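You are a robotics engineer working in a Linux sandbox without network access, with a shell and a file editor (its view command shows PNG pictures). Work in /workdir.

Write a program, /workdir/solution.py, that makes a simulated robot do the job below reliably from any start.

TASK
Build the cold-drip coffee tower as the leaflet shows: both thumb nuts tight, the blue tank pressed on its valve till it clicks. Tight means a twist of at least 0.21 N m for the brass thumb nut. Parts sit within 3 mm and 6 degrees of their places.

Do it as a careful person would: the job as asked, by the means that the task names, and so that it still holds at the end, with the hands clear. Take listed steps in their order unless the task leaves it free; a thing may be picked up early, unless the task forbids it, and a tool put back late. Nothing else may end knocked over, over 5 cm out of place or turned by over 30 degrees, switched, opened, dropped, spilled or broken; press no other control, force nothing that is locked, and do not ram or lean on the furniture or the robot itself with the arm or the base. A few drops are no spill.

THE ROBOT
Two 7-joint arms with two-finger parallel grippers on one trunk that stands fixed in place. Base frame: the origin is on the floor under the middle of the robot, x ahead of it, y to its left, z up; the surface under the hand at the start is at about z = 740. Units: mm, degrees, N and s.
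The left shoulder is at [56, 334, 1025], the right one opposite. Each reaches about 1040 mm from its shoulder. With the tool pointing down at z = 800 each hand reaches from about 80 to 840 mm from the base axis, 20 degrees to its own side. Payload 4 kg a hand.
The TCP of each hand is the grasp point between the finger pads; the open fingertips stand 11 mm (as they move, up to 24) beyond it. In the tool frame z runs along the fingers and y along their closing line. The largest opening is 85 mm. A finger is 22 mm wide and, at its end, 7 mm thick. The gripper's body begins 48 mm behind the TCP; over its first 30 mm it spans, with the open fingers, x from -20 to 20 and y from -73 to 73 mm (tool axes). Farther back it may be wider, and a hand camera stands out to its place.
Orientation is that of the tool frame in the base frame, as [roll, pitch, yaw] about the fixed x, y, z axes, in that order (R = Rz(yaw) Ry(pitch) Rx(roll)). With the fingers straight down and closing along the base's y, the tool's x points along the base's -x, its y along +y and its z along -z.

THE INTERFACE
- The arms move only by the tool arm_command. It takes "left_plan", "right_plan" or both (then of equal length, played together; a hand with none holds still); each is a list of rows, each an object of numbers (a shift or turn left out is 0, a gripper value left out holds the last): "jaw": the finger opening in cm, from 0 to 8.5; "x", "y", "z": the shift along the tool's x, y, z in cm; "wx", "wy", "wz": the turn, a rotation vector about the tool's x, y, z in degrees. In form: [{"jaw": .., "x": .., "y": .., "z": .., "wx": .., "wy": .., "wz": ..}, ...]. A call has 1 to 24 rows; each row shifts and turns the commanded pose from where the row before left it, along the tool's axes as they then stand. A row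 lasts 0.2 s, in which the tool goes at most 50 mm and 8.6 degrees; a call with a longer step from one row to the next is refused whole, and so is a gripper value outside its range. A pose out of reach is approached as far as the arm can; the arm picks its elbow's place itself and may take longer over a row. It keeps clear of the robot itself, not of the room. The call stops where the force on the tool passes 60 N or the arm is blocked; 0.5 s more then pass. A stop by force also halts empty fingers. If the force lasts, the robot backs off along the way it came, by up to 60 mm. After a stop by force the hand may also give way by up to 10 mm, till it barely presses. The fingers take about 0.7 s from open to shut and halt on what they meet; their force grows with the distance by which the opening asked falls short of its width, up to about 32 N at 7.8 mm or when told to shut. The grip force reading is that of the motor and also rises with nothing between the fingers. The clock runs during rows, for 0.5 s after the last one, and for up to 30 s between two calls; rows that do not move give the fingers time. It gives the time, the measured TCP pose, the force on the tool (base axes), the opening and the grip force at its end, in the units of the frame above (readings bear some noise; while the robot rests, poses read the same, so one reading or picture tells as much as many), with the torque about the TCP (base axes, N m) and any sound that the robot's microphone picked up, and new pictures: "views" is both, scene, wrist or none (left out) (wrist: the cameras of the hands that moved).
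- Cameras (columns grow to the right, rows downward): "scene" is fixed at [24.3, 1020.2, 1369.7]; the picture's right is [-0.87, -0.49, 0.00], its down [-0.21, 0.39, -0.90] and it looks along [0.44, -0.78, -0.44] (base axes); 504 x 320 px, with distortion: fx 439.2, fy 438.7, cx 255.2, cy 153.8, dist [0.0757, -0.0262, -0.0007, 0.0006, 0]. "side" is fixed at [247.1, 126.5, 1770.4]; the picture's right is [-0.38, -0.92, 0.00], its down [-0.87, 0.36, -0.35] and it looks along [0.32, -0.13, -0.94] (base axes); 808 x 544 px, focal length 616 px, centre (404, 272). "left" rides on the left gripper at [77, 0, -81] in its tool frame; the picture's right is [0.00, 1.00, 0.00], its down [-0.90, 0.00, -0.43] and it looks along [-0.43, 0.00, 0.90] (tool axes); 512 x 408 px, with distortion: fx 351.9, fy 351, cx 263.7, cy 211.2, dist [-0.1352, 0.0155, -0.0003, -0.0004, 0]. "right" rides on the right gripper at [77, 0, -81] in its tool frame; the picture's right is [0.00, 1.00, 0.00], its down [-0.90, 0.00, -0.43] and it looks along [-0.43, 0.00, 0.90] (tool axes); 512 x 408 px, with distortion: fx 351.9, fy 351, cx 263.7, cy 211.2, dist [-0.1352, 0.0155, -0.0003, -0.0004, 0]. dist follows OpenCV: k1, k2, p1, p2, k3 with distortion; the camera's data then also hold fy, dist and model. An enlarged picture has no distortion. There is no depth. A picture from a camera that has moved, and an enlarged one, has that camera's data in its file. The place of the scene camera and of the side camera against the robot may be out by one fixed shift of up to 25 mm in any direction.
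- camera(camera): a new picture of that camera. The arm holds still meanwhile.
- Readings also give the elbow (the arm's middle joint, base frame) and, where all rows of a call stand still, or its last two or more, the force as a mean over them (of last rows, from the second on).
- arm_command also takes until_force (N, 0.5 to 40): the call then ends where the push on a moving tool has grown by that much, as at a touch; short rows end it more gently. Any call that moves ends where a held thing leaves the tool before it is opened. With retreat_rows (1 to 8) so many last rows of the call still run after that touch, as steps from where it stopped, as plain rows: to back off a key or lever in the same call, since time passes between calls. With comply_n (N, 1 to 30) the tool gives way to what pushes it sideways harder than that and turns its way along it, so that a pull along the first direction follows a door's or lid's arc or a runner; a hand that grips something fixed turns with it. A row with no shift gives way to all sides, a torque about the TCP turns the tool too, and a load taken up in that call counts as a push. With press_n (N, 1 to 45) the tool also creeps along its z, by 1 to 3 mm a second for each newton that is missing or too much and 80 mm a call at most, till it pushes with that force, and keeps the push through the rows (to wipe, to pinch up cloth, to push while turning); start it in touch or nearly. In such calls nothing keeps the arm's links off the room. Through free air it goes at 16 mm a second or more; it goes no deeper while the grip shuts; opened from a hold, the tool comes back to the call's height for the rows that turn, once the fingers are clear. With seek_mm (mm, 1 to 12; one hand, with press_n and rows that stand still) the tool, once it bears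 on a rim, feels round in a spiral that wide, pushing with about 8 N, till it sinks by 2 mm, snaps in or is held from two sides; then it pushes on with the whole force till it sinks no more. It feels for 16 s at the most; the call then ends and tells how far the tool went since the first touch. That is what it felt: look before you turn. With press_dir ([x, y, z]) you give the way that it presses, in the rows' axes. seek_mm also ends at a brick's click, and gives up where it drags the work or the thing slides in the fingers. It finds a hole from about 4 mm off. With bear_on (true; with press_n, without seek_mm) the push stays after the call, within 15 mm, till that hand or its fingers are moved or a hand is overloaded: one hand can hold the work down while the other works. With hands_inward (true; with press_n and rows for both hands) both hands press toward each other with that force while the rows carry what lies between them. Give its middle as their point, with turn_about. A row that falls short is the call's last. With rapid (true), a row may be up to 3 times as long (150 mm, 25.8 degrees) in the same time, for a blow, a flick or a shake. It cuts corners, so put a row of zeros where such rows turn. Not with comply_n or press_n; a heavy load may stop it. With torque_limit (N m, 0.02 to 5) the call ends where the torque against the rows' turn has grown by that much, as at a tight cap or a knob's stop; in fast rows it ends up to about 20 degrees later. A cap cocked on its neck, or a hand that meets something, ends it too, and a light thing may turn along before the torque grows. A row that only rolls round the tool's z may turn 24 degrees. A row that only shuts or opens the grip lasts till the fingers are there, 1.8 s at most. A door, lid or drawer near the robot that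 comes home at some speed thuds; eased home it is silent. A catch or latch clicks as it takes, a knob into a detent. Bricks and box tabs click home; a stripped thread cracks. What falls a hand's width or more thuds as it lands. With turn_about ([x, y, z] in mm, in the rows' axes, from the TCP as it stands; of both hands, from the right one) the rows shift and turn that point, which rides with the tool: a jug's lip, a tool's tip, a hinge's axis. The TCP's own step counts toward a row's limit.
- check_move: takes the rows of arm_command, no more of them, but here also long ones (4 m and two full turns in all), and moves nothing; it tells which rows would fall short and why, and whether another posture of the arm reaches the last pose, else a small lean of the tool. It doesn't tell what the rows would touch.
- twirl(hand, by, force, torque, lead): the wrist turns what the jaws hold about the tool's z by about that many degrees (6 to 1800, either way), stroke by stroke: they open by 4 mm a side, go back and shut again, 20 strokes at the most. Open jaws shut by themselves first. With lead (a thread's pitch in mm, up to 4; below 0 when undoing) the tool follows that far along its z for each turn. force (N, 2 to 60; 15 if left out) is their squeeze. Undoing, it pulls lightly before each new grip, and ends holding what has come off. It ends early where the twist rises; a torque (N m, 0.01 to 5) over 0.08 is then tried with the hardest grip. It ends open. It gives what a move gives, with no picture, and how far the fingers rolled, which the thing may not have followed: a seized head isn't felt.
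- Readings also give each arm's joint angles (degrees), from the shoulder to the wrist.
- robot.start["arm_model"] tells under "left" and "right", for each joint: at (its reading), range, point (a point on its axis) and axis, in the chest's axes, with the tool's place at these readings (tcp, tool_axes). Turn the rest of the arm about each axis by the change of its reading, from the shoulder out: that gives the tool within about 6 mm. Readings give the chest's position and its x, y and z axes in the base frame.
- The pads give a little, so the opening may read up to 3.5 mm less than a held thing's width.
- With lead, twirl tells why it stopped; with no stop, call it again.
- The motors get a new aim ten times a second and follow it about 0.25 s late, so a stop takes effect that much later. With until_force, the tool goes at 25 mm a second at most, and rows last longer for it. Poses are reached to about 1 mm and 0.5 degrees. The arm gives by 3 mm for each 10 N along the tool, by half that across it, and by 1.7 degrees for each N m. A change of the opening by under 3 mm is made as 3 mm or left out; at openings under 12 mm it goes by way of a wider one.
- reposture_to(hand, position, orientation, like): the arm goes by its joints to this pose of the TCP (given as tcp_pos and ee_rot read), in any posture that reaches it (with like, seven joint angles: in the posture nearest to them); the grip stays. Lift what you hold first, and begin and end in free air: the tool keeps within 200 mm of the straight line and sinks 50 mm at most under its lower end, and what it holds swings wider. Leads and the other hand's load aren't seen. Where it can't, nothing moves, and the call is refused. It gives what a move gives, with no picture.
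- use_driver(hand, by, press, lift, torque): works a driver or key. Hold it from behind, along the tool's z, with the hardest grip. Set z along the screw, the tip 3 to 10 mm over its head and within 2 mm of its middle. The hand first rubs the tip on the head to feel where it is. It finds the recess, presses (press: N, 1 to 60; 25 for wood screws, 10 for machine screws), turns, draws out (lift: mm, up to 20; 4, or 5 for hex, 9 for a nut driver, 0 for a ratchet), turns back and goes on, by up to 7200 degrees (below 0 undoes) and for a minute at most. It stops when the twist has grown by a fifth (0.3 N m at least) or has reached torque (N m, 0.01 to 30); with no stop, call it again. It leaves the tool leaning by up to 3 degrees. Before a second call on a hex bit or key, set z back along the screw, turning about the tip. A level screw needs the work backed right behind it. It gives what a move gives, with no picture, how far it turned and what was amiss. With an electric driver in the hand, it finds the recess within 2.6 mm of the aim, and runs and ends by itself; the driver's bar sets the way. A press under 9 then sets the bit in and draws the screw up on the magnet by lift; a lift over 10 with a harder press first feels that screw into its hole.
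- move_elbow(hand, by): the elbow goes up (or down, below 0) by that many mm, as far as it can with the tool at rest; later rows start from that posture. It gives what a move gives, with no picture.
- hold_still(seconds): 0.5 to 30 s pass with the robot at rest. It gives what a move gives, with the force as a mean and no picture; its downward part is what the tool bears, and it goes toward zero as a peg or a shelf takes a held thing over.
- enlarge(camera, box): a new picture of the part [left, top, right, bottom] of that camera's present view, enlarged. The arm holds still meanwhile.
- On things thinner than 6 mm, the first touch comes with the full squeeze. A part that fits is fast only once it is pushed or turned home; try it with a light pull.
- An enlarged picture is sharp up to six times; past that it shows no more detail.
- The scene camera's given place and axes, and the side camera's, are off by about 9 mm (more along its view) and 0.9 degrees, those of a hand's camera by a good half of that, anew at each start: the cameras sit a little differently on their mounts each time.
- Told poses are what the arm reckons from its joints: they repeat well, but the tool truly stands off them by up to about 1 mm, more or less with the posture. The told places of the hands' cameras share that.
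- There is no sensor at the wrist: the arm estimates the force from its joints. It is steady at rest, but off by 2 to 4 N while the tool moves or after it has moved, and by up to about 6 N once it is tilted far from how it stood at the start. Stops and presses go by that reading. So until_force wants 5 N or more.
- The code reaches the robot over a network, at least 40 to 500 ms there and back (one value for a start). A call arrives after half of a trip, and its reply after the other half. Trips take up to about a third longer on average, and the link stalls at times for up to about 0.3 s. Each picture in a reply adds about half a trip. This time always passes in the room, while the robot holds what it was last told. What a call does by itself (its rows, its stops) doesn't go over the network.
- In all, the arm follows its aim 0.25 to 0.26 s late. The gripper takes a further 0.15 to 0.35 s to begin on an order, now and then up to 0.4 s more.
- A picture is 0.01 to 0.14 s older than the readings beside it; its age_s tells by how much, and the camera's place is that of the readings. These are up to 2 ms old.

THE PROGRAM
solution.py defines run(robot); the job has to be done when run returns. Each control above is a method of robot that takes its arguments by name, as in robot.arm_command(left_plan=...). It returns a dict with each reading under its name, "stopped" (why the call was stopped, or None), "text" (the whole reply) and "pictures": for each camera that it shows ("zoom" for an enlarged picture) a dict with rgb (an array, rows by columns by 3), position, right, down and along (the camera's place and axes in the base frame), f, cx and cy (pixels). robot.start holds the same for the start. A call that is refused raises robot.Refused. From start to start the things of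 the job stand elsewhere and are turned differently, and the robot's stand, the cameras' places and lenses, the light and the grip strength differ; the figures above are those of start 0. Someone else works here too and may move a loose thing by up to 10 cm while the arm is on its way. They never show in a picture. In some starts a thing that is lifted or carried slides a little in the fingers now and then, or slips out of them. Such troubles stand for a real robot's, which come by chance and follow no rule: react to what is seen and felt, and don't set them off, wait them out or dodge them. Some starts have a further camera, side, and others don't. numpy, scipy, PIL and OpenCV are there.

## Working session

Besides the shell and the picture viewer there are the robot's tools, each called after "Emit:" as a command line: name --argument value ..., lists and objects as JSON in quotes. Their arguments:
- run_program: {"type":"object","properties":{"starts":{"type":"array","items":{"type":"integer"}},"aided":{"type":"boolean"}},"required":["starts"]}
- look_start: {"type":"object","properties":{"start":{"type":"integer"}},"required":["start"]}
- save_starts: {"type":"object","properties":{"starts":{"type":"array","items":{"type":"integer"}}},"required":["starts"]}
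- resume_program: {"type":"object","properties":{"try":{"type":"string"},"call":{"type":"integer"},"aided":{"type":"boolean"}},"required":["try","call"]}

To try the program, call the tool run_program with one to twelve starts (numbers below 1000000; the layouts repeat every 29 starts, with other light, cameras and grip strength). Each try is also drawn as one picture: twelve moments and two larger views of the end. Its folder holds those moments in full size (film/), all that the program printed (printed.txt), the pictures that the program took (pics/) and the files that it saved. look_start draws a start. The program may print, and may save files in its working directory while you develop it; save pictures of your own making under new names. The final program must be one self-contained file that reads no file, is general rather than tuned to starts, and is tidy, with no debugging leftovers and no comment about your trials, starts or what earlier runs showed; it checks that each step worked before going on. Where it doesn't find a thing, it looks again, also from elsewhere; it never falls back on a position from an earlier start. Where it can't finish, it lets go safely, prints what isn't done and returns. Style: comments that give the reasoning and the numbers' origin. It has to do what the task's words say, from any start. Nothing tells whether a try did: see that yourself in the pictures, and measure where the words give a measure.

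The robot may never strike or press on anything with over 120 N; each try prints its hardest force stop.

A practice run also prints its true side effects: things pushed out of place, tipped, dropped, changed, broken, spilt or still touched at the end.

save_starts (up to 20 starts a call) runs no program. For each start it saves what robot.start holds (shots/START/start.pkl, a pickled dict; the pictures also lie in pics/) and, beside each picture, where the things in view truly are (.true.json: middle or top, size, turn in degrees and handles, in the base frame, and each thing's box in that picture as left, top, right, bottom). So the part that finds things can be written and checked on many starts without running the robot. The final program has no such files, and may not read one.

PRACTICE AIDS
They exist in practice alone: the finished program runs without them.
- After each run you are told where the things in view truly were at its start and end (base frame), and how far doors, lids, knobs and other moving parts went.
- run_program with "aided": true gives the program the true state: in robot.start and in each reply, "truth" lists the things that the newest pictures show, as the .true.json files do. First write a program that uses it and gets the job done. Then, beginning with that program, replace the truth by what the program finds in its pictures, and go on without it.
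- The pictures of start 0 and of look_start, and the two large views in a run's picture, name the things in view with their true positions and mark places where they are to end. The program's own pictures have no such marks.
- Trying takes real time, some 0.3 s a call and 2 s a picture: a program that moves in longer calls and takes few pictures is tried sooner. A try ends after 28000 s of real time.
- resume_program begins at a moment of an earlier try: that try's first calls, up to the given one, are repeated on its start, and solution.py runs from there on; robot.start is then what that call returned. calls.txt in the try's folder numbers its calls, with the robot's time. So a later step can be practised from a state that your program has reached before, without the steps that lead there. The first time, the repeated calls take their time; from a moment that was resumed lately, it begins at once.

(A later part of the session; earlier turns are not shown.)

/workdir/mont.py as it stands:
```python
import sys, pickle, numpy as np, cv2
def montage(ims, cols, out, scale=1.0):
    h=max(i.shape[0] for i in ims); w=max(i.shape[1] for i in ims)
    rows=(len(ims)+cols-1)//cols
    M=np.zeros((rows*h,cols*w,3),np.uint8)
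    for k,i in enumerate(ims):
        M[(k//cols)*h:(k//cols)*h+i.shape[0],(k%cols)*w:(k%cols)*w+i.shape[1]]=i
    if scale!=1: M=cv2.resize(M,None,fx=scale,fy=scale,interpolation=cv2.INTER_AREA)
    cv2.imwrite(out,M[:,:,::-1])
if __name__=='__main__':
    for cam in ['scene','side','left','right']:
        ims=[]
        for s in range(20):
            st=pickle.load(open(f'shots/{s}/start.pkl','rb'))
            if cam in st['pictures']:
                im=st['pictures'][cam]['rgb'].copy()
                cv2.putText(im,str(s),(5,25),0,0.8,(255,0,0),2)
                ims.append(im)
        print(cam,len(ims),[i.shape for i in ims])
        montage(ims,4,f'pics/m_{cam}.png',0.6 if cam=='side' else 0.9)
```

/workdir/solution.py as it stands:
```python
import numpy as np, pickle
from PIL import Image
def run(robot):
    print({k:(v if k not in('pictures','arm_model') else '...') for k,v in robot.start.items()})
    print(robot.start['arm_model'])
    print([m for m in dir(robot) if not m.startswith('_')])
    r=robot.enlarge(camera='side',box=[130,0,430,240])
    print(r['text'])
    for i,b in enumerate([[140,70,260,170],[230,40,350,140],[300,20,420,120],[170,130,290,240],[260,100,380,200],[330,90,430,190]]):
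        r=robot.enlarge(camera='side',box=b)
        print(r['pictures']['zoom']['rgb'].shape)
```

View /workdir/pics/m_side.png

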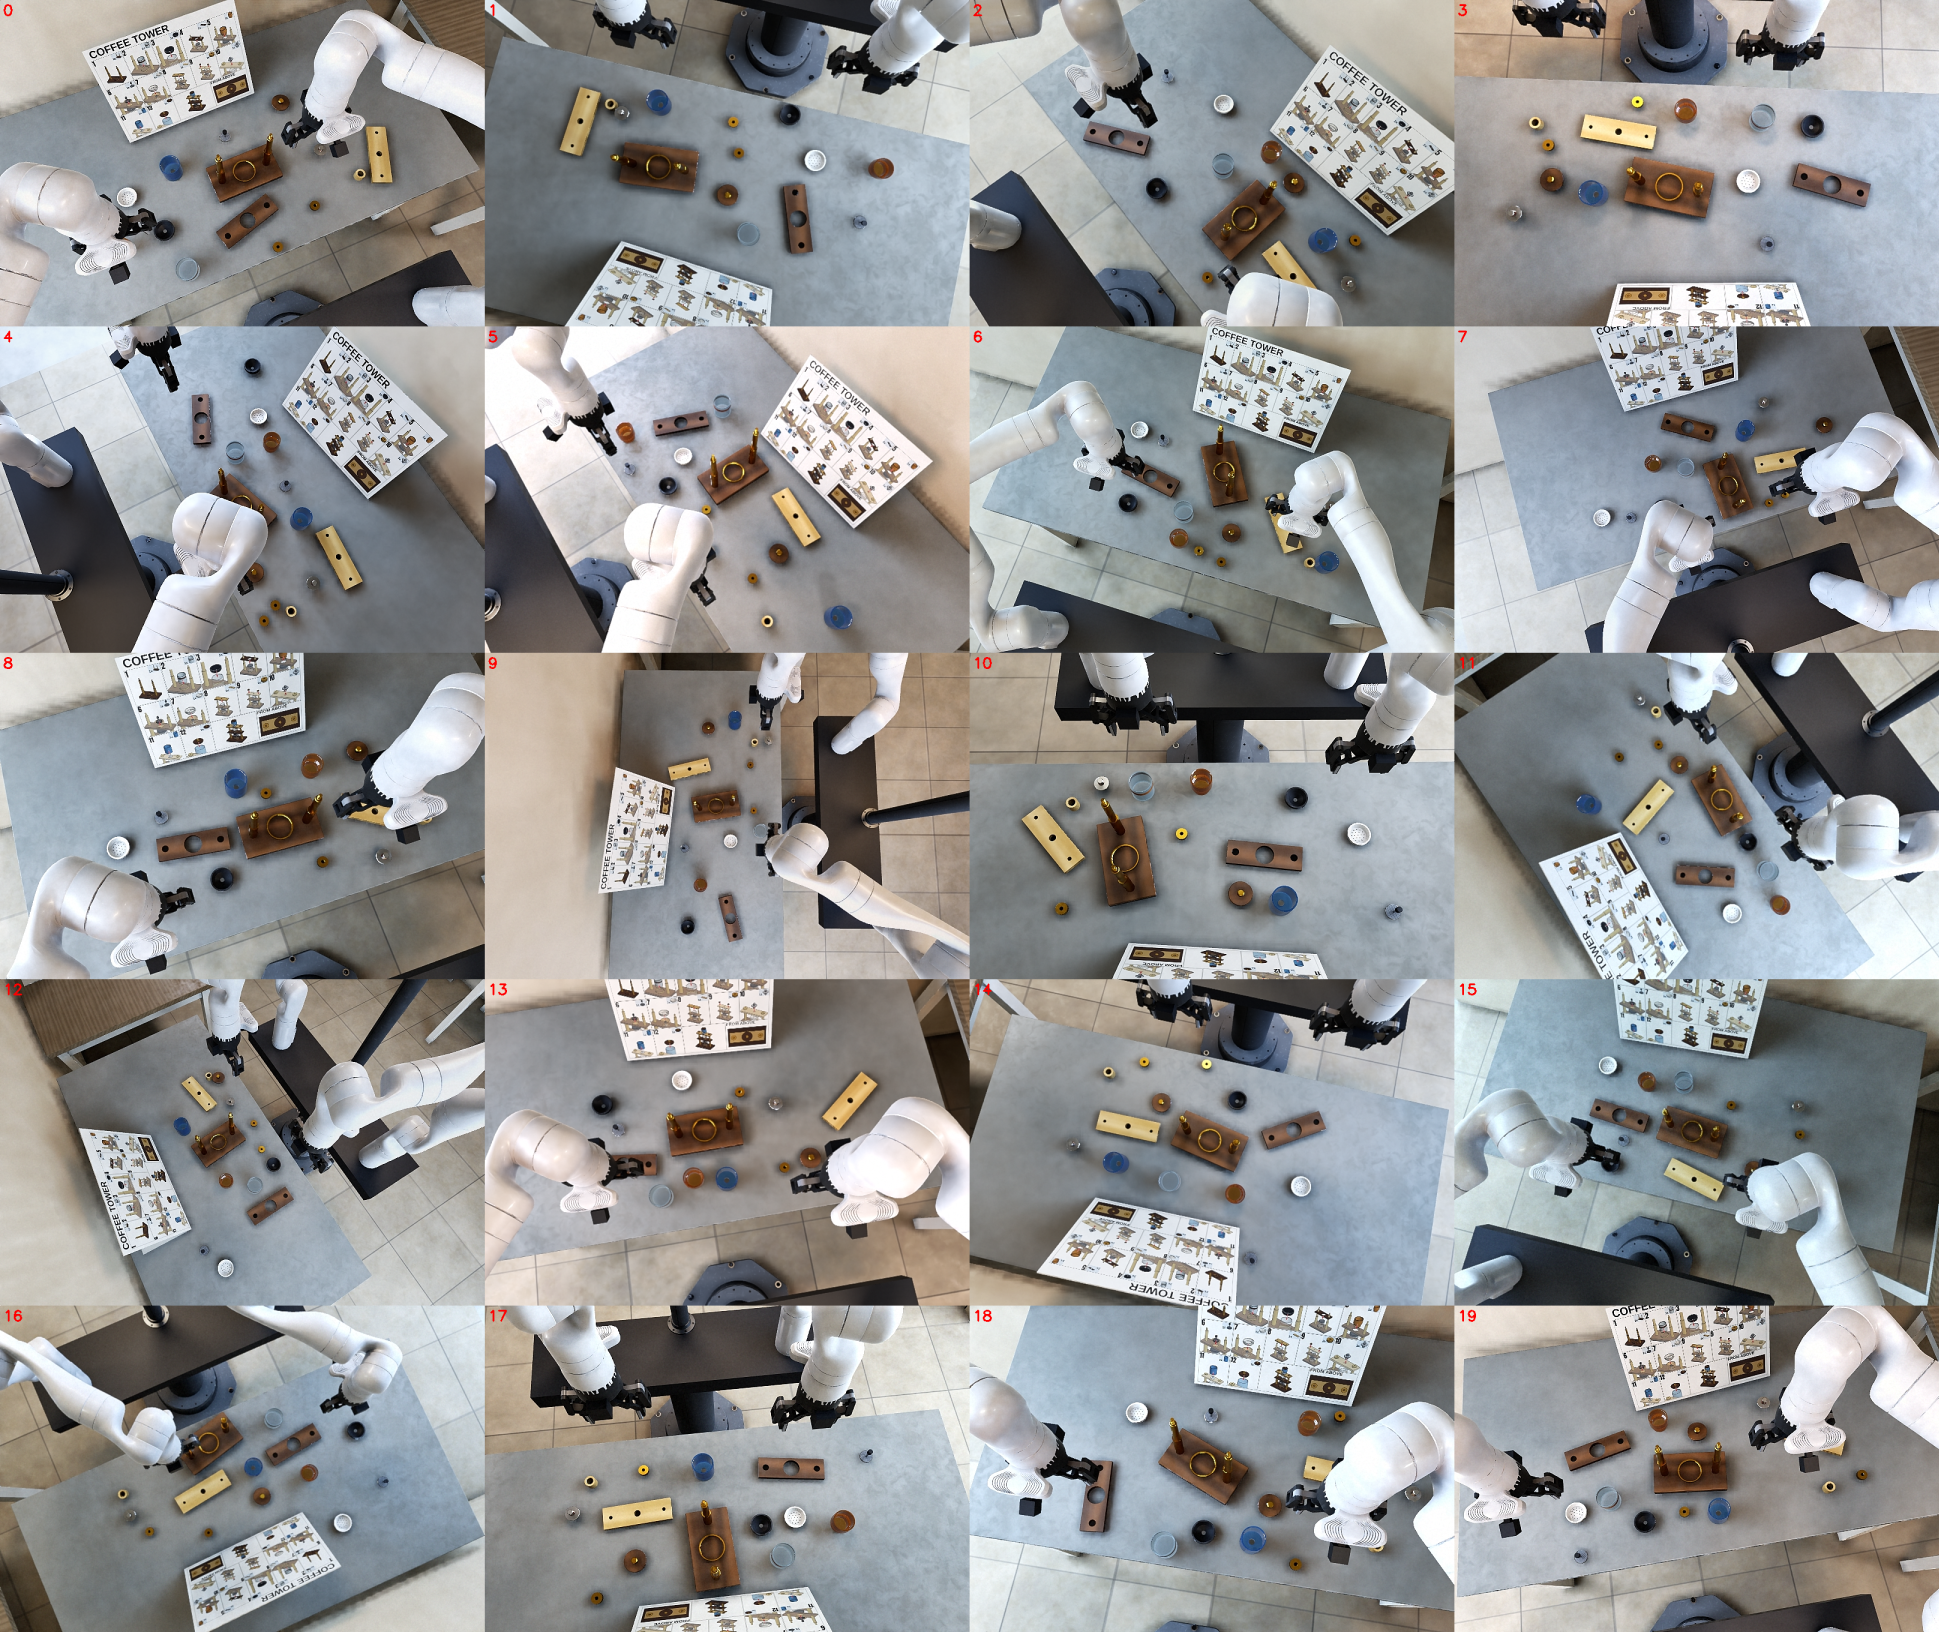

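View /workdir/pics/m_right.png

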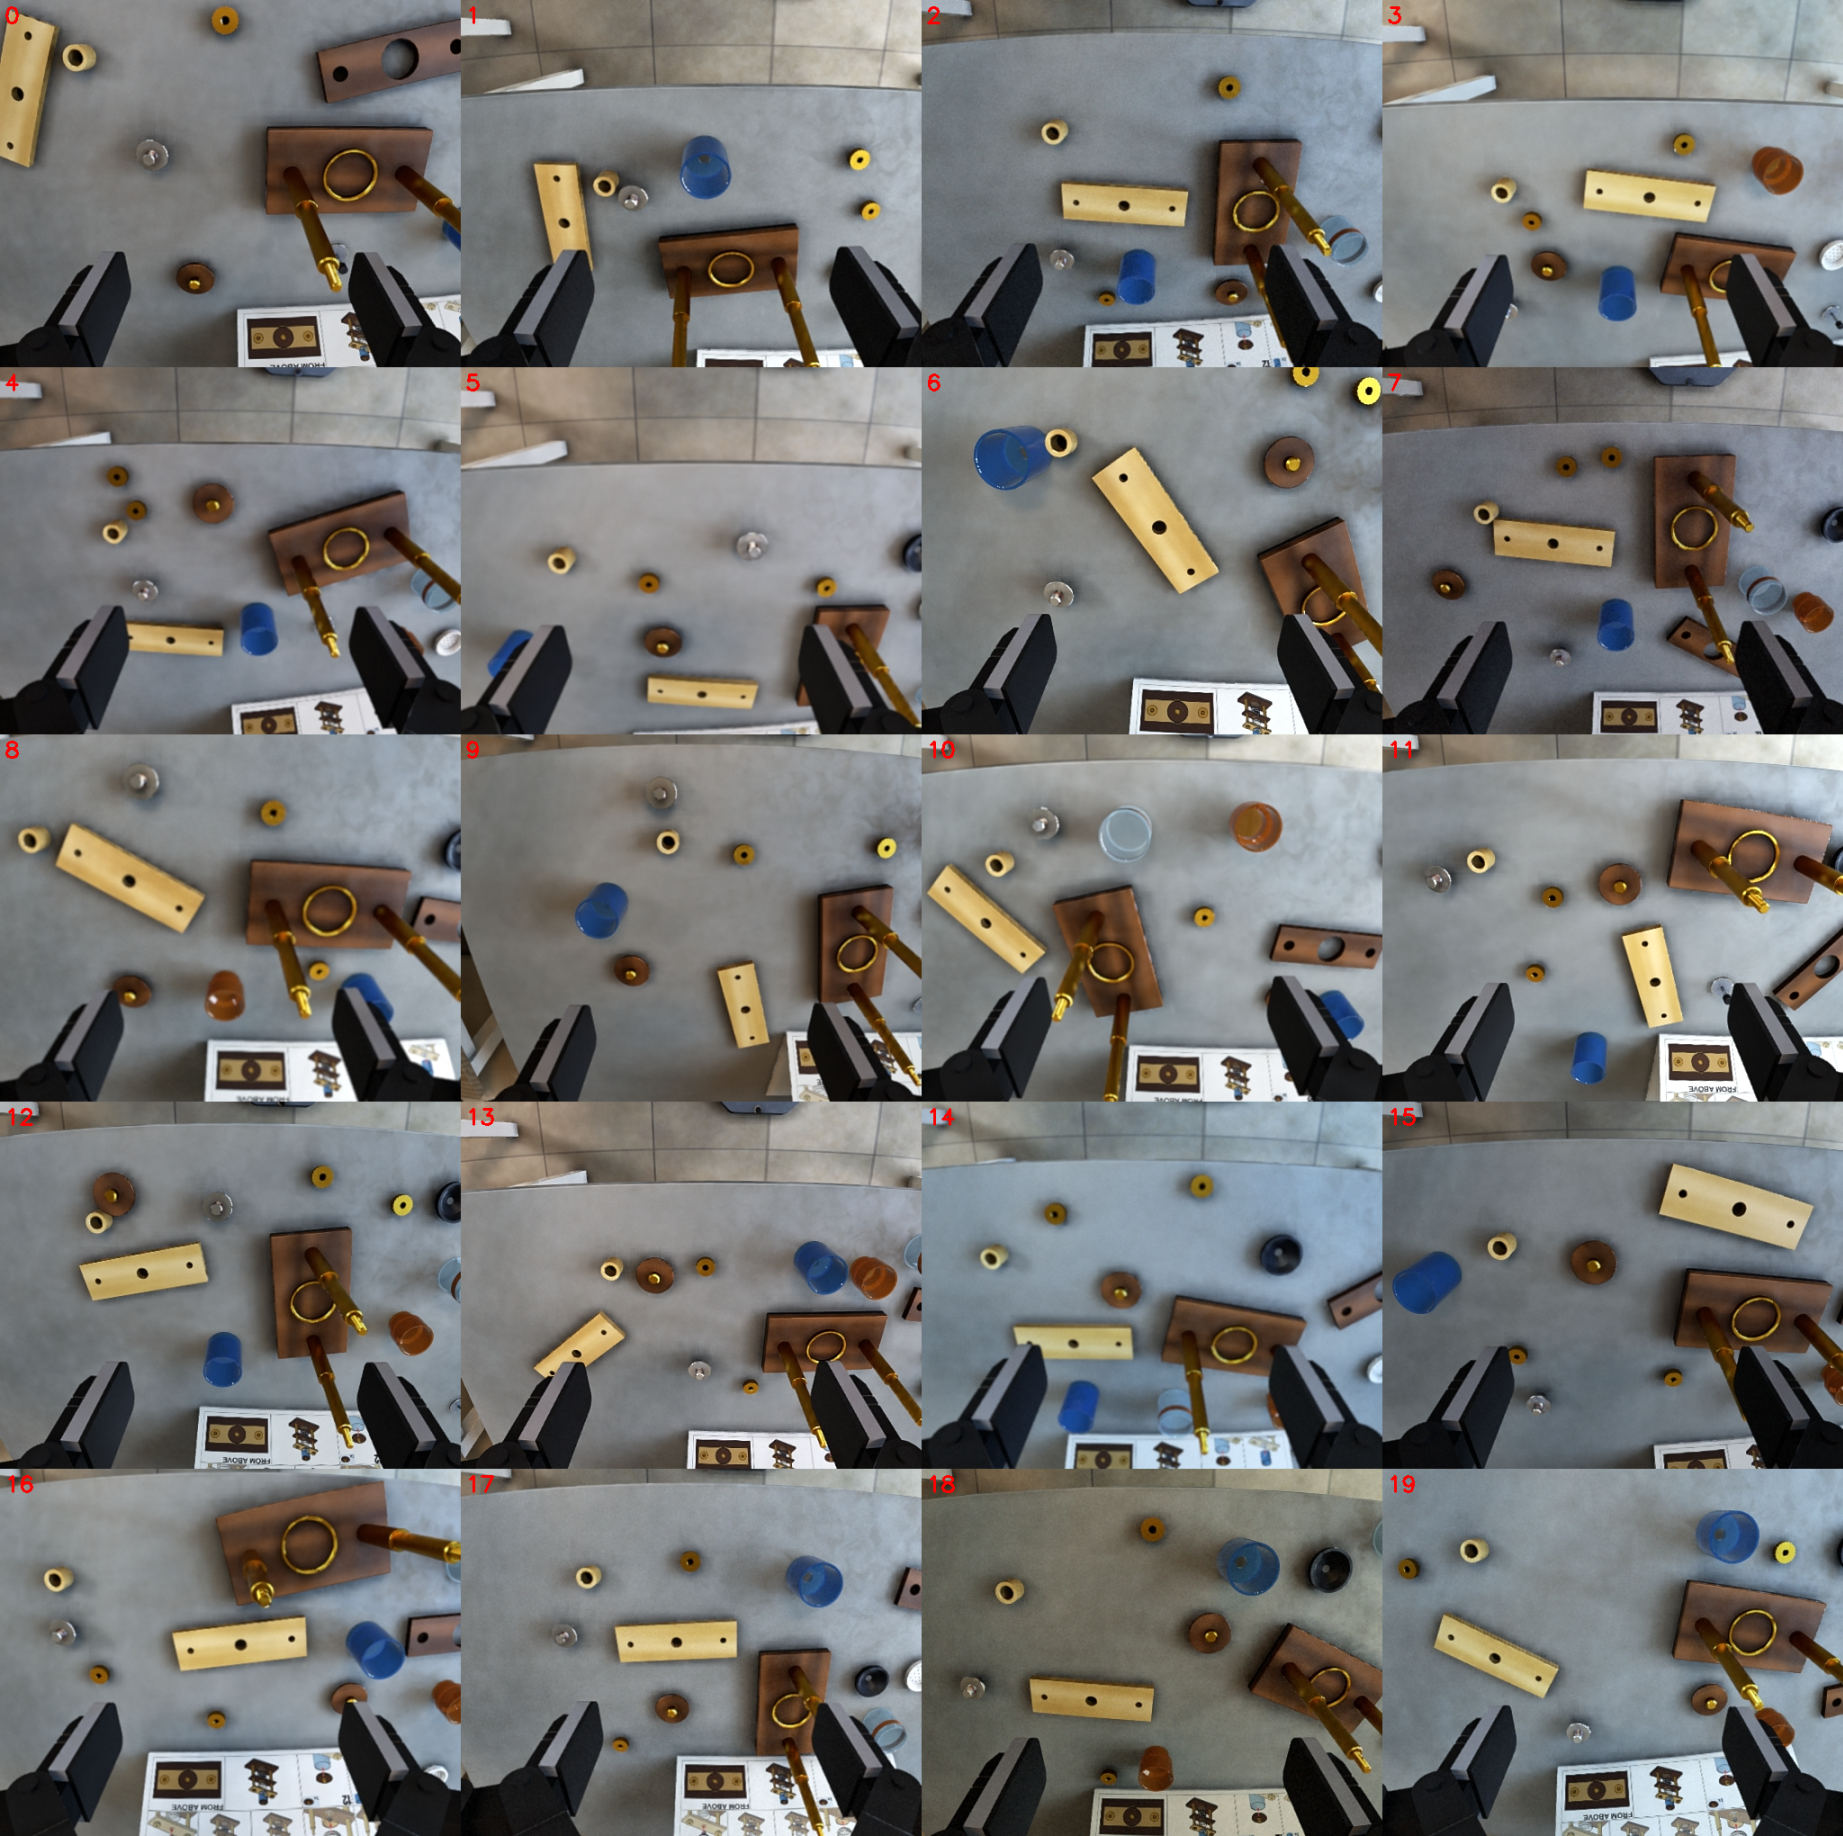

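```bash
mkdir -p /workdir/dev && cd /workdir && cat > dev/lib0.py <<'EOF'
import numpy as np, pickle, time
from scipy.spatial.transform import Rotation as Rot
def rot(rpy): return Rot.from_euler('xyz',rpy,degrees=True).as_matrix()
def Rz(a): return Rot.from_euler('z',a,degrees=True).as_matrix()
def Ry(a): return Rot.from_euler('y',a,degrees=True).as_matrix()
DOWN=np.diag([-1.,1,-1])
def tool(yaw=0,pitch=0): return Rz(yaw)@DOWN@Ry(pitch)
CAM=np.array([77.,0,-81])
class B:
    def __init__(s,robot): s.r=robot; s.last=robot.start; s.log=[]
    def call(s,name,**k):
        r=getattr(s.r,name)(**k)
        if 'left_tcp_pos' in r or 'right_tcp_pos' in r: s.last={**s.last,**r}
        return r
    def pose(s,h): return np.array(s.last[h+'_tcp_pos']),rot(s.last[h+'_ee_rot'])
    def rows(s,p0,R0,p1,R1,step=45,ang=8):
        w=Rot.from_matrix(R0.T@R1).as_rotvec(degrees=True)
        n=int(max(1,np.ceil(np.linalg.norm(p1-p0)/step),np.ceil(np.linalg.norm(w)/ang)))
        out=[];R=R0
        for i in range(n):
            d=R.T@(p1-p0)/n/10
            out.append(dict(x=d[0],y=d[1],z=d[2],wx=w[0]/n,wy=w[1]/n,wz=w[2]/n))
            R=R@Rot.from_rotvec(w/n,degrees=True).as_matrix()
        return [{k:float(v) for k,v in o.items()} for o in out]
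    def go(s,h,p,R=None,jaw=None,step=45,ang=8,**k):
        p0,R0=s.pose(h); p=np.array(p,float)
        if R is None: R=R0
        rows=s.rows(p0,R0,p,R,step,ang)
        if jaw is not None: rows[0]['jaw']=jaw/10
        while rows:
            r=s.call('arm_command',**{h+'_plan':rows[:24]},**k); rows=rows[24:]
            if r['stopped']: print('STOP',r['stopped']); break
        p1,R1=s.pose(h)
        print(h,'go',p.round(1),'err',(p1-p).round(1),Rot.from_matrix(R1@R.T).as_rotvec(degrees=True).round(2),'F',r[h+'_contact_force'],'t',r['time'],r[h+'_joint angles'])
        return r
def project(pic,P):
    P=np.atleast_2d(P)-pic['position']
    x=P@np.array(pic['right']);y=P@np.array(pic['down']);z=P@np.array(pic['along'])
    x,y=x/z,y/z
    if 'dist' in pic:
        k1,k2,p1,p2,k3=pic['dist']; r2=x*x+y*y; g=1+k1*r2+k2*r2**2+k3*r2**3
        x,y=x*g+2*p1*x*y+p2*(r2+2*x*x),y*g+p1*(r2+2*y*y)+2*p2*x*y
    return np.stack([pic['f']*x+pic['cx'],pic.get('fy',pic['f'])*y+pic['cy']],1)
EOF
cat > dev/e1.py <<'EOF'
def run(robot):
    import os,sys
    print(os.getcwd(),os.listdir('.'),sys.version, os.path.exists('/workdir/dev/lib0.py'))
    b=B(robot)
    r=b.go('left',[450,300,1100],tool(0,0))
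    print(r['text']); print(r.keys())
    r=b.go('left',[450,300,1100],tool(0,0))
    r=b.call('arm_command',left_plan=[{}]); print(r['text'])
    r=b.call('check_move',left_plan=[dict(x=-30,z=30)]); print(r)
    r=b.call('check_move',left_plan=[dict(x=-60,z=30)]); print(r)
    r=b.call('check_move',left_plan=[dict(wz=90),dict(wz=90),dict(wz=90)]); print(r)
    r=b.call('check_move',left_plan=[dict(wz=-90),dict(wz=-90),dict(wz=-90)]); print(r)
    r=b.go('left',[450,300,1100],tool(60,0))
    r=b.go('left',[450,300,1100],tool(-60,0))
    r=b.go('left',[450,300,1100],tool(0,25))
    r=b.go('left',[450,300,1100],tool(0,-25))
    r=b.call('camera',camera='left'); print(r['text'],r.keys())
    r=b.call('enlarge',camera='left',box=[200,150,328,252]); print(r['text'],{k:v for k,v in r['pictures']['zoom'].items() if k!='rgb'},r['pictures']['zoom']['rgb'].shape)
    r=b.call('enlarge',camera='left',box=[0,0,512,408]); print(r['text'],{k:v for k,v in r['pictures']['zoom'].items() if k!='rgb'},r['pictures']['zoom']['rgb'].shape)
    r=b.call('enlarge',camera='left',box=[0,0,200,100]); print(r['text'],{k:v for k,v in r['pictures']['zoom'].items() if k!='rgb'},r['pictures']['zoom']['rgb'].shape)
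    r=b.go('left',[500,200,1050],tool(0,0))
    # look at the gripper
    for cam in ['scene','side']:
        pic=robot.start['pictures'][cam]
        u=project(pic,np.array([490,200,1110.]))[0]
        w=70 if cam=='scene' else 130
        r=b.call('enlarge',camera=cam,box=[int(max(0,u[0]-w)),int(max(0,u[1]-w*0.65)),int(u[0]+w),int(u[1]+w*0.65)])
    # the right camera looks at the left gripper from the side
    r=b.go('right',[500,-100,1150],tool(90,0))
    r=b.go('right',[500,-100,1150],tool(90,-64.5))
    r=b.call('camera',camera='right')
    for yaw in (0,-45,-90):
        b.go('left',[500,200,1050],tool(yaw,0))
        r=b.call('enlarge',camera='right',box=[128,102,384,306])
EOF
cat dev/lib0.py dev/e1.py > solution.py
```

```text
(no output)
```

Emit:
run_program --starts '[0]'

```text
start 0: the program ran to its end; ended at 27 s after 27 calls; force stops 0; side effects: none; picture: runs/003_start0/film.png
truly, at the start (base frame, mm): tower base middle [585.0, -19.0, 849.0], turned -89.0 degrees; clear carafe middle [386.0, 224.0, 770.0], turned 93.0 degrees; black funnel middle [513.0, 252.0, 748.0], turned -127.0 degrees; dark shelf board middle [451.0, 26.0, 746.0], turned -74.0 degrees; amber grounds cup middle [502.0, 366.0, 767.0], turned -151.0 degrees; mesh filter middle [719.0, -11.0, 761.0], turned 171.0 degrees; white drip spreader middle [644.0, 321.0, 747.0], turned 113.0 degrees; pale shelf board middle [487.0, -417.0, 746.0], turned -23.0 degrees; steel drip valve middle [562.0, -254.0, 761.0], turned 50.0 degrees; wooden tank lid middle [760.0, -216.0, 752.0], turned 39.0 degrees; brass thumb nut middle [351.0, -22.0, 747.0], turned -124.0 degrees; brass thumb nut middle [417.0, -168.0, 747.0], turned 177.0 degrees; blue water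 tank middle [670.0, 173.0, 773.0], turned -41.0 degrees
truly, at the end (base frame, mm): tower base middle [585.0, -19.0, 849.0], turned -89.0 degrees; clear carafe middle [386.0, 224.0, 770.0], turned 93.0 degrees; black funnel middle [513.0, 252.0, 748.0], turned -127.0 degrees; dark shelf board middle [451.0, 26.0, 746.0], turned -74.0 degrees; amber grounds cup middle [502.0, 366.0, 767.0], turned -151.0 degrees; mesh filter middle [719.0, -11.0, 761.0], turned 171.0 degrees; white drip spreader middle [644.0, 321.0, 747.0], turned 113.0 degrees; pale shelf board middle [487.0, -417.0, 746.0], turned -23.0 degrees; steel drip valve middle [562.0, -254.0, 761.0], turned 50.0 degrees; wooden tank lid middle [760.0, -216.0, 752.0], turned 39.0 degrees; brass thumb nut middle [351.0, -22.0, 747.0], turned -124.0 degrees; brass thumb nut middle [417.0, -168.0, 747.0], turned 177.0 degrees; blue water tank middle [670.0, 173.0, 773.0], turned -41.0 degrees
pose)', 'pictures': {}}
{'stopped': None, 'text': 'every row is in reach', 'every row is in reach': '', 'pictures': {}}
left go [ 450.  300. 1100.] err [-1.  -0.1 -0.5] [0.15 0.26 0.  ] F [2.3, 2.3, 4.3] t 5.1 [-37.2, 18.8, -58.3, 83.2, 16.0, 87.0, 99.5]
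left go [ 450.  300. 1100.] err [-0.3 -0.9 -2. ] [-0.4  -0.11 -0.  ] F [0.4, 0.8, 1.5] t 9.1 [-36.6, 57.4, -119.2, 83.8, 56.3, 117.4, 175.5]
left go [ 450.  300. 1100.] err [0.4 0.8 1.6] [ 0.18 -0.1  -0.18] F [1.5, 2.7, 2.4] t 11.8 [-22.9, 39.9, -59.2, 60.7, 21.9, 117.3, 150.9]
left go [ 450.  300. 1100.] err [ 0.2  0.6 -0.1] [ 0.  -0.1  0.1] F [0.4, 1.9, 0.6] t 14.7 [-96.3, 14.1, -115.7, 106.6, 24.1, 57.0, 153.3]
taken dict_keys(['stopped', 'text', 'taken', 'pictures'])
3.96 times; it has an f, cx and cy of its own {'position': array([ 345.8,  301.4, 1142. ]), 'right': array([-4.e-04,  1.e+00,  9.e-04]), 'down': array([ 6.345e-01, -5.000e-04,  7.729e-01]), 'along': array([ 0.7729,  0.0009, -0.6345]), 'f': 1394.8, 'cx': 254.5, 'cy': 245.8, 'age_s': 0.102} (410, 512, 3)
0.86 times; it has an f, cx and cy of its own {'position': array([ 345.8,  301.4, 1142. ]), 'right': array([-4.e-04,  1.e+00,  1.e-03]), 'down': array([ 6.348e-01, -5.000e-04,  7.727e-01]), 'along': array([ 0.7727,  0.001 , -0.6347]), 'f': 302.6, 'cx': 264.8, 'cy': 212.6, 'age_s': 0.088} (410, 512, 3)
2.10 times; it has an f, cx and cy of its own {'position': array([ 345.9,  301.4, 1142. ]), 'right': array([-5.0e-04,  1.0e+00,  1.1e-03]), 'down': array([ 6.349e-01, -5.000e-04,  7.726e-01]), 'along': array([ 0.7726,  0.0011, -0.6349]), 'f': 740.6, 'cx': 648.3, 'cy': 526.7, 'age_s': 0.085} (410, 512, 3)
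left go [ 500.  200. 1050.] err [-0.3 -1.1 -0.2] [ 0.1  0.4 -0. ] F [0.1, 1.3, 2.6] t 17.6 [-19.7, 34.6, -65.4, 78.0, 30.9, 87.0, 136.8]
right go [ 500. -100. 1150.] err [  6.5 -17.3 -37.1] [  0.15   0.17 -28.1 ] F [-0.7, 0.8, -2.8] t 20.5 [-4.8, 54.9, -104.2, 59.7, 63.3, 117.5, 175.7]
right go [ 500. -100. 1150.] err [  0.5  -4.1 -11.9] [-19.3    4.84  -7.94] F [-3.4, 1.2, -0.3] t 22.5 [-8.6, 86.1, -162.4, 87.2, 85.7, 117.4, 175.4]
left go [ 500.  200. 1050.] err [ 0.5  0.4 -0.1] [-0.   0.2 -0. ] F [1.0, 1.2, 1.1] t 23.5 [-20.1, 34.5, -65.5, 78.1, 31.0, 86.7, 137.0]
left go [ 500.  200. 1050.] err [-0.7 -0.2 -0.2] [-0.14 -0.14 -0.  ] F [0.8, 1.9, 3.9] t 25.4 [-23.7, 42.0, -80.8, 78.6, 41.4, 92.2, 173.1]
left go [ 500.  200. 1050.] err [-2.1 -0.5 -0.7] [-0.08 -0.12 22.5 ] F [0.6, 0.4, 3.2] t 26.9 [-18.3, 65.1, -115.7, 79.1, 67.6, 117.6, 175.4]
```

```bash
cd /workdir && cat runs/003_start0/printed.txt | head -c 5500; ls runs/003_start0/pics
```

```text
/workdir/runs/003_start0 ['.link', 'solution.py', 'printed.txt', 'pics'] 3.13.15 (main, Aug  5 2026, 12:25:43) [GCC 15.3.0] True
left go [ 450.  300. 1100.] err [ 0.5 -0.1  0.2] [ 0.  -0.2  0.1] F [-0.5, 1.5, 1.2] t 1.0 [-44.4, 25.9, -75.8, 83.1, 25.1, 90.0, 150.0]
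time: 1.0
left_tcp_pos: [450.5, 299.9, 1100.2]
left_ee_rot: [180.0, 0.2, -179.9]
left_contact_force: [-0.5, 1.5, 1.2]
left_moment: [-0.55, 0.07, -0.05]
left_width: 85.3
left_finger_force: 0.0
left_joint angles: [-44.4, 25.9, -75.8, 83.1, 25.1, 90.0, 150.0]
left_elbow: [180.0, 461.9, 1406.0]
right_tcp_pos: [521.3, -153.4, 1030.6]
right_ee_rot: [-180.0, 0.0, -180.0]
right_contact_force: [0.3, -0.1, 0.1]
right_moment: [-0.04, 0.05, -0.08]
right_width: 85.3
right_finger_force: 0.3
right_joint angles: [-0.1, 30.6, -36.3, 74.3, 17.8, 80.7, 144.9]
right_elbow: [271.0, -337.0, 1388.9]
left joints allow a turn about the tool's z of: [50.0, -350.0]
chest position: [0.1, -0.1, 1025.0]
chest axes: [[1.0, 0.0, 0.0], [0.0, 1.0, 0.0], [0.0, 0.0, 1.0]]
dict_keys(['stopped', 'text', 'time', 'left_tcp_pos', 'left_ee_rot', 'left_contact_force', 'left_moment', 'left_width', 'left_finger_force', 'left_joint angles', 'left_elbow', 'right_tcp_pos', 'right_ee_rot', 'right_contact_force', 'right_moment', 'right_width', 'right_finger_force', 'right_joint angles', 'right_elbow', "left joints allow a turn about the tool's z of", 'chest position', 'chest axes', 'pictures'])
left go [ 450.  300. 1100.] err [ 0.4 -0.3 -0.2] [0.  0.  0.1] F [-0.7, 0.7, 1.0] t 1.8 [-44.2, 26.0, -75.8, 83.0, 25.2, 90.2, 149.9]
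time: 2.6
left_tcp_pos: [450.4, 299.7, 1099.8]
left_ee_rot: [180.0, 0.0, -179.9]
left_contact_force: [-0.7, 0.7, 1.0]
left_mean force: [-0.74, 0.71, 1.01]
left_moment: [-0.45, 0.1, 0.01]
left_width: 85.3
left_finger_force: 0.1
left_joint angles: [-44.2, 26.0, -75.8, 83.0, 25.2, 90.1, 149.9]
left_elbow: [181.1, 462.0, 1406.0]
right_tcp_pos: [521.3, -153.4, 1030.7]
right_ee_rot: [-180.0, 0.0, -180.0]
right_contact_force: [0.4, -0.2, 0.2]
right_mean force: [0.39, -0.14, 0.13]
right_moment: [-0.02, 0.05, -0.08]
right_width: 85.3
right_finger_force: 0.1
right_joint angles: [-0.1, 30.6, -36.3, 74.3, 17.8, 80.7, 144.9]
right_elbow: [271.0, -337.0, 1388.9]
left joints allow a turn about the tool's z of: [50.0, -350.0]
chest position: [0.1, -0.1, 1025.0]
chest axes: [[1.0, 0.0, 0.0], [0.0, 1.0, 0.0], [0.0, 0.0, 1.0]]
{'stopped': None, 'text': 'every row is in reach', 'every row is in reach': '', 'pictures': {}}
{'stopped': None, 'text': 'left hand would fall short: row 1 (row 1: joint 7 at its end (1 is at the shoulder); short by 328.0 mm and 0.0 degrees; no clear posture reaches the last pose from here)', 'left hand would fall short': 'row 1 (row 1: joint 7 at its end (1 is at the shoulder); short by 328.0 mm and 0.0 degrees; no clear posture reaches the last pose from here)', 'pictures': {}}
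{'stopped': None, 'text': 'left hand would fall short: row 1, 2, 3 (row 1: joint 6, 7 at its end (1 is at the shoulder); short by 2.0 mm and 31.0 degrees; another posture of the arm reaches the last pose)', 'left hand would fall short': 'row 1, 2, 3 (row 1: joint 6, 7 at its end (1 is at the shoulder); short by 2.0 mm and 31.0 degrees; another posture of the arm reaches the last pose)', 'pictures': {}}
{'stopped': None, 'text': 'every row is in reach', 'every row is in reach': '', 'pictures': {}}
left go [ 450.  300. 1100.] err [-1.  -0.1 -0.5] [0.15 0.26 0.  ] F [2.3, 2.3, 4.3] t 5.1 [-37.2, 18.8, -58.3, 83.2, 16.0, 87.0, 99.5]
left go [ 450.  300. 1100.] err [-0.3 -0.9 -2. ] [-0.4  -0.11 -0.  ] F [0.4, 0.8, 1.5] t 9.1 [-36.6, 57.4, -119.2, 83.8, 56.3, 117.4, 175.5]
left go [ 450.  300. 1100.] err [0.4 0.8 1.6] [ 0.18 -0.1  -0.18] F [1.5, 2.7, 2.4] t 11.8 [-22.9, 39.9, -59.2, 60.7, 21.9, 117.3, 150.9]
left go [ 450.  300. 1100.] err [ 0.2  0.6 -0.1] [ 0.  -0.1  0.1] F [0.4, 1.9, 0.6] t 14.7 [-96.3, 14.1, -115.7, 106.6, 24.1, 57.0, 153.3]
taken dict_keys(['stopped', 'text', 'taken', 'pictures'])
3.96 times; it has an f, cx and cy of its own {'position': array([ 345.8,  301.4, 1142. ]), 'right': array([-4.e-04,  1.e+00,  9.e-04]), 'down': array([ 6.345e-01, -5.000e-04,  7.729e-01]), 'along': array([ 0.7729,  0.0009, -0.6345]), 'f': 1394.8, 'cx': 254.5, 'cy': 245.8, 'age_s': 0.102} (410, 512, 3)
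0.86 times; it has an f, cx and cy of its own {'position': array([ 345.8,  301.4, 1142. ]), 'right': array([-4.e-04,  1.e+00,  1.e-03]), 'down': array([ 6.348e-01, -5.000e-04,  7.727e-01]), 'along': array([ 0.7727,  0.001 , -0.6347]), 'f': 302.6, 'cx': 264.8, 'cy': 212.6, 'age_s': 0.088} (410, 512, 3)
2.10 times; it has an f, cx and cy of its own {'position': array([ 345.9,  301.4, 1142. ]), 'right': array([-5.0e-04,  1.0e+00,  1.1e-03]), 'down': array([ 6.349e-01, -5.000e-04,  7.726e-01]), 'along': array([ 0.7726,  0.0011, -0.6349]), 'f': 740.6, 'cx': 648.3, 'cy': 526.7, 'age_s': 0.085} (410, 512, 3)
left go [ 500.  200. 1050.] err [-0.3 -1.1 -0.2] [ 0.1  0.4 -0. ] F [0.1, 1.3, 2.6] t 17.6 [-19.7, 34.6, -65.4, 78.0, 30.9, 87.0, 136.8]
right go [ 500. -100. 1150.] err [  6.5 -17.3 -37.1] [  0.15   0.17 -28.1 ] F [-0.7, 0.8, -2.8] t 20.5 [-4.8, 54.9, -104.2, 59.7, 63.3, 117.5, 175.7]
right go [ 500. -100. 1150.] err [  0.5  -4.1 -11.9] [-19.3    4.84  -7.94] F [-3.4, 1.2, -0.3] t 22.5 [-8.6, 86.1, -162.4, 87.2, 85.7, 117.4, 175.4]
left go [ 500.  200. 1050.] err [ 0.5  0.4 -0.1] [-0.   0.2 -0. ] F [1.0, 1.2, 1.1] t 23.5 [-20.1, 34.5, -65.5, 78.1, 31.0, 86.7, 137.0]
left go [ 500.  200. 1050.] er000_left.json
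000_left.png
000_right.json
000_right.png
000_scene.json
000_scene.png
000_side.json
000_side.png
014_left.json
014_left.png
015_zoom.json
015_zoom.png
016_zoom.json
016_zoom.png
017_zoom.json
017_zoom.png
020_zoom.json
020_zoom.png
021_zoom.json
021_zoom.png
024_right.json
024_right.png
027_zoom.json
027_zoom.png
029_zoom.json
029_zoom.png
031_zoom.json
031_zoom.png
```

```bash
cd /workdir && cat > mv.py <<'EOF'
import sys,cv2,numpy as np
from mont import montage
# usage: mv.py out cols scale files...
ims=[]
for f in sys.argv[4:]:
    im=cv2.imread(f)[:,:,::-1].copy(); cv2.putText(im,f.split('/')[-1][:-4],(3,14),0,0.5,(255,0,0),1); ims.append(im)
montage(ims,int(sys.argv[2]),sys.argv[1],float(sys.argv[3]))
EOF
python3 mv.py pics/a.png 3 0.8 $(ls runs/003_start0/pics/0[0-9][0-9]_*.png | tail -n 9)
```

```text
(no output)
```

View /workdir/pics/a.png

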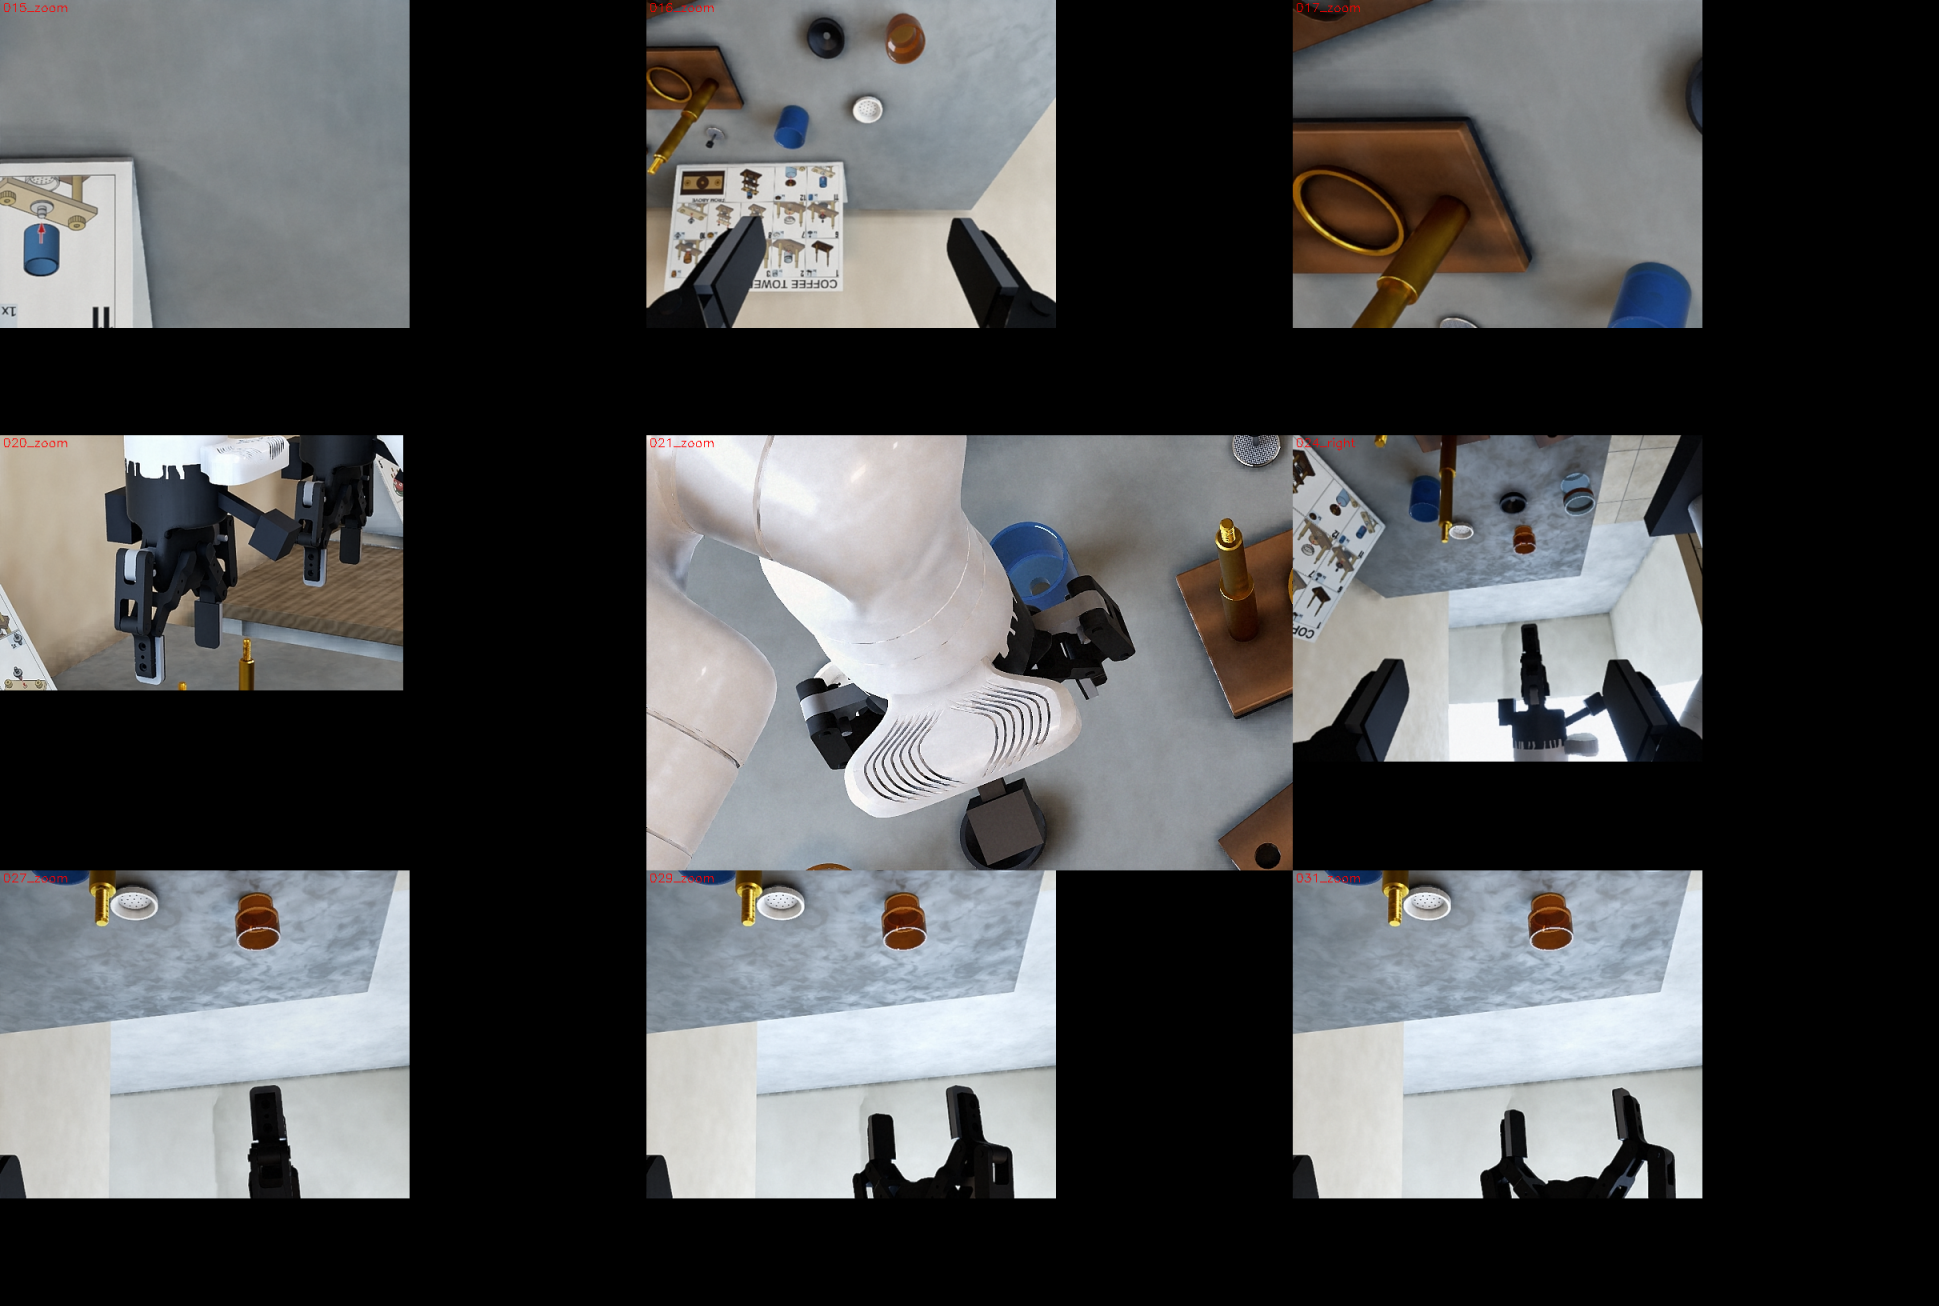

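```bash
cd /workdir && cat > dev/tr.py <<'EOF'
import pickle,json,glob,numpy as np
def truth(s):
    T={}
    for f in glob.glob(f'/workdir/shots/{s}/pics/*.true.json'):
        for t in json.load(open(f))['things']:
            T[(t['name'],tuple(t['centre']))]=t
    return list(T.values())
EOF
python3 - <<'EOF'
import sys; sys.path.insert(0,'/workdir/dev')
from tr import *
SL=np.array([56,334]);SR=np.array([56,-334])
for s in range(20):
    T=truth(s)
    b=[t for t in T if t['name']=='tower base'][0]
    c=np.array(b['centre'][:2]);a=np.radians(b['yaw']);u=np.array([np.cos(a),np.sin(a)])*65
    d=lambda p:(int(np.linalg.norm(p-SL)),int(np.linalg.norm(p-SR)))
    print(s,'base',c,b['yaw'],d(c),'posts',d(c+u),d(c-u),' | '.join(f"{t['name'].split()[-1]}{d(np.array(t['centre'][:2]))}" for t in T if t is not b and min(d(np.array(t['centre'][:2])))>700))
import pickle
st=pickle.load(open('/workdir/shots/3/start.pkl','rb'))
for h in ['left','right']:
    m=st['arm_model'][h]; P=np.array(m['point']); print(np.linalg.norm(np.diff(P,axis=0),axis=1), np.linalg.norm(P[3]-P[1]),np.linalg.norm(P[5]-P[3]),np.linalg.norm(P[5]-m['tcp']), m['at'])
EOF
```

```text
0 base [585. -19.] -89.0 (635, 615) posts (675, 586) (601, 650) filter(747, 737) | lid(893, 713)
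1 base [ 685. -262.] 96.0 (866, 633) posts (818, 637) (916, 635) carafe(812, 820) | board(707, 822) | lid(771, 712)
2 base [562. -55.] -178.0 (638, 577) posts (589, 520) (689, 636) cup(743, 772) | lid(787, 727)
3 base [695.  56.] -100.0 (696, 748) posts (714, 707) (684, 793) filter(765, 991) | valve(963, 717)
4 base [520. -47.] -71.0 (600, 545) posts (656, 535) (546, 563) funnel(741, 1029)
5 base [729. -75.] 180.0 (787, 721) posts (732, 660) (843, 782) carafe(805, 914) | board(975, 747)
6 base [648.  -9.] -152.0 (684, 675) posts (652, 610) (720, 740) 
7 base [ 472. -130.] 3.0 (623, 463) posts (665, 523) (584, 404) board(766, 710)
8 base [592. -21.] -93.0 (642, 620) posts (678, 587) (612, 658) nut(726, 708) | tank(733, 776)
9 base [617. -44.] 10.0 (676, 631) posts (724, 693) (631, 569) filter(720, 837)
10 base [ 593. -240.] 12.0 (786, 545) posts (821, 610) (754, 480) 
11 base [492. -81.] 84.0 (601, 504) posts (564, 544) (643, 468) tank(1002, 778)
12 base [564. -34.] -174.0 (627, 589) posts (580, 531) (677, 649) filter(753, 984) | spreader(715, 1016)
13 base [635.   8.] -90.0 (664, 672) posts (698, 641) (635, 707) funnel(703, 932) | spreader(790, 830) | nut(807, 712)
14 base [633. -43.] -101.0 (689, 646) posts (716, 608) (667, 687) carafe(849, 744) | cup(760, 811) | filter(894, 996)
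15 base [ 595. -107.] 85.0 (696, 584) posts (661, 617) (735, 557) carafe(781, 741) | cup(709, 767)
16 base [412. -13.] 103.0 (497, 479) posts (443, 514) (552, 451) filter(710, 1053) | spreader(768, 978)
17 base [662.  28.] 3.0 (678, 705) posts (735, 763) (623, 649) 
18 base [635.   5.] 66.0 (665, 670) posts (662, 724) (675, 619) cup(925, 729) | filter(790, 797) | spreader(709, 878) | nut(1009, 766)
19 base [557. -62.] -97.0 (638, 570) posts (674, 534) (607, 610) cup(741, 743)
[128.51182825 210.51216117 210.4163967  208.57317661 105.8868736
 167.40101553] 420.75288471976046 314.42954695766105 309.5016155046691 [-13.71, 19.69, -33.12, 86.1, 10.8, 77.29, 159.8]
[128.51385139 210.45638503 210.49356285 208.56608066 105.91907288
 167.5000597 ] 420.77893245741285 314.45565665129953 309.50027463638867 [3.32, 21.8, -37.53, 81.06, 13.27, 81.5, 139.15]
```

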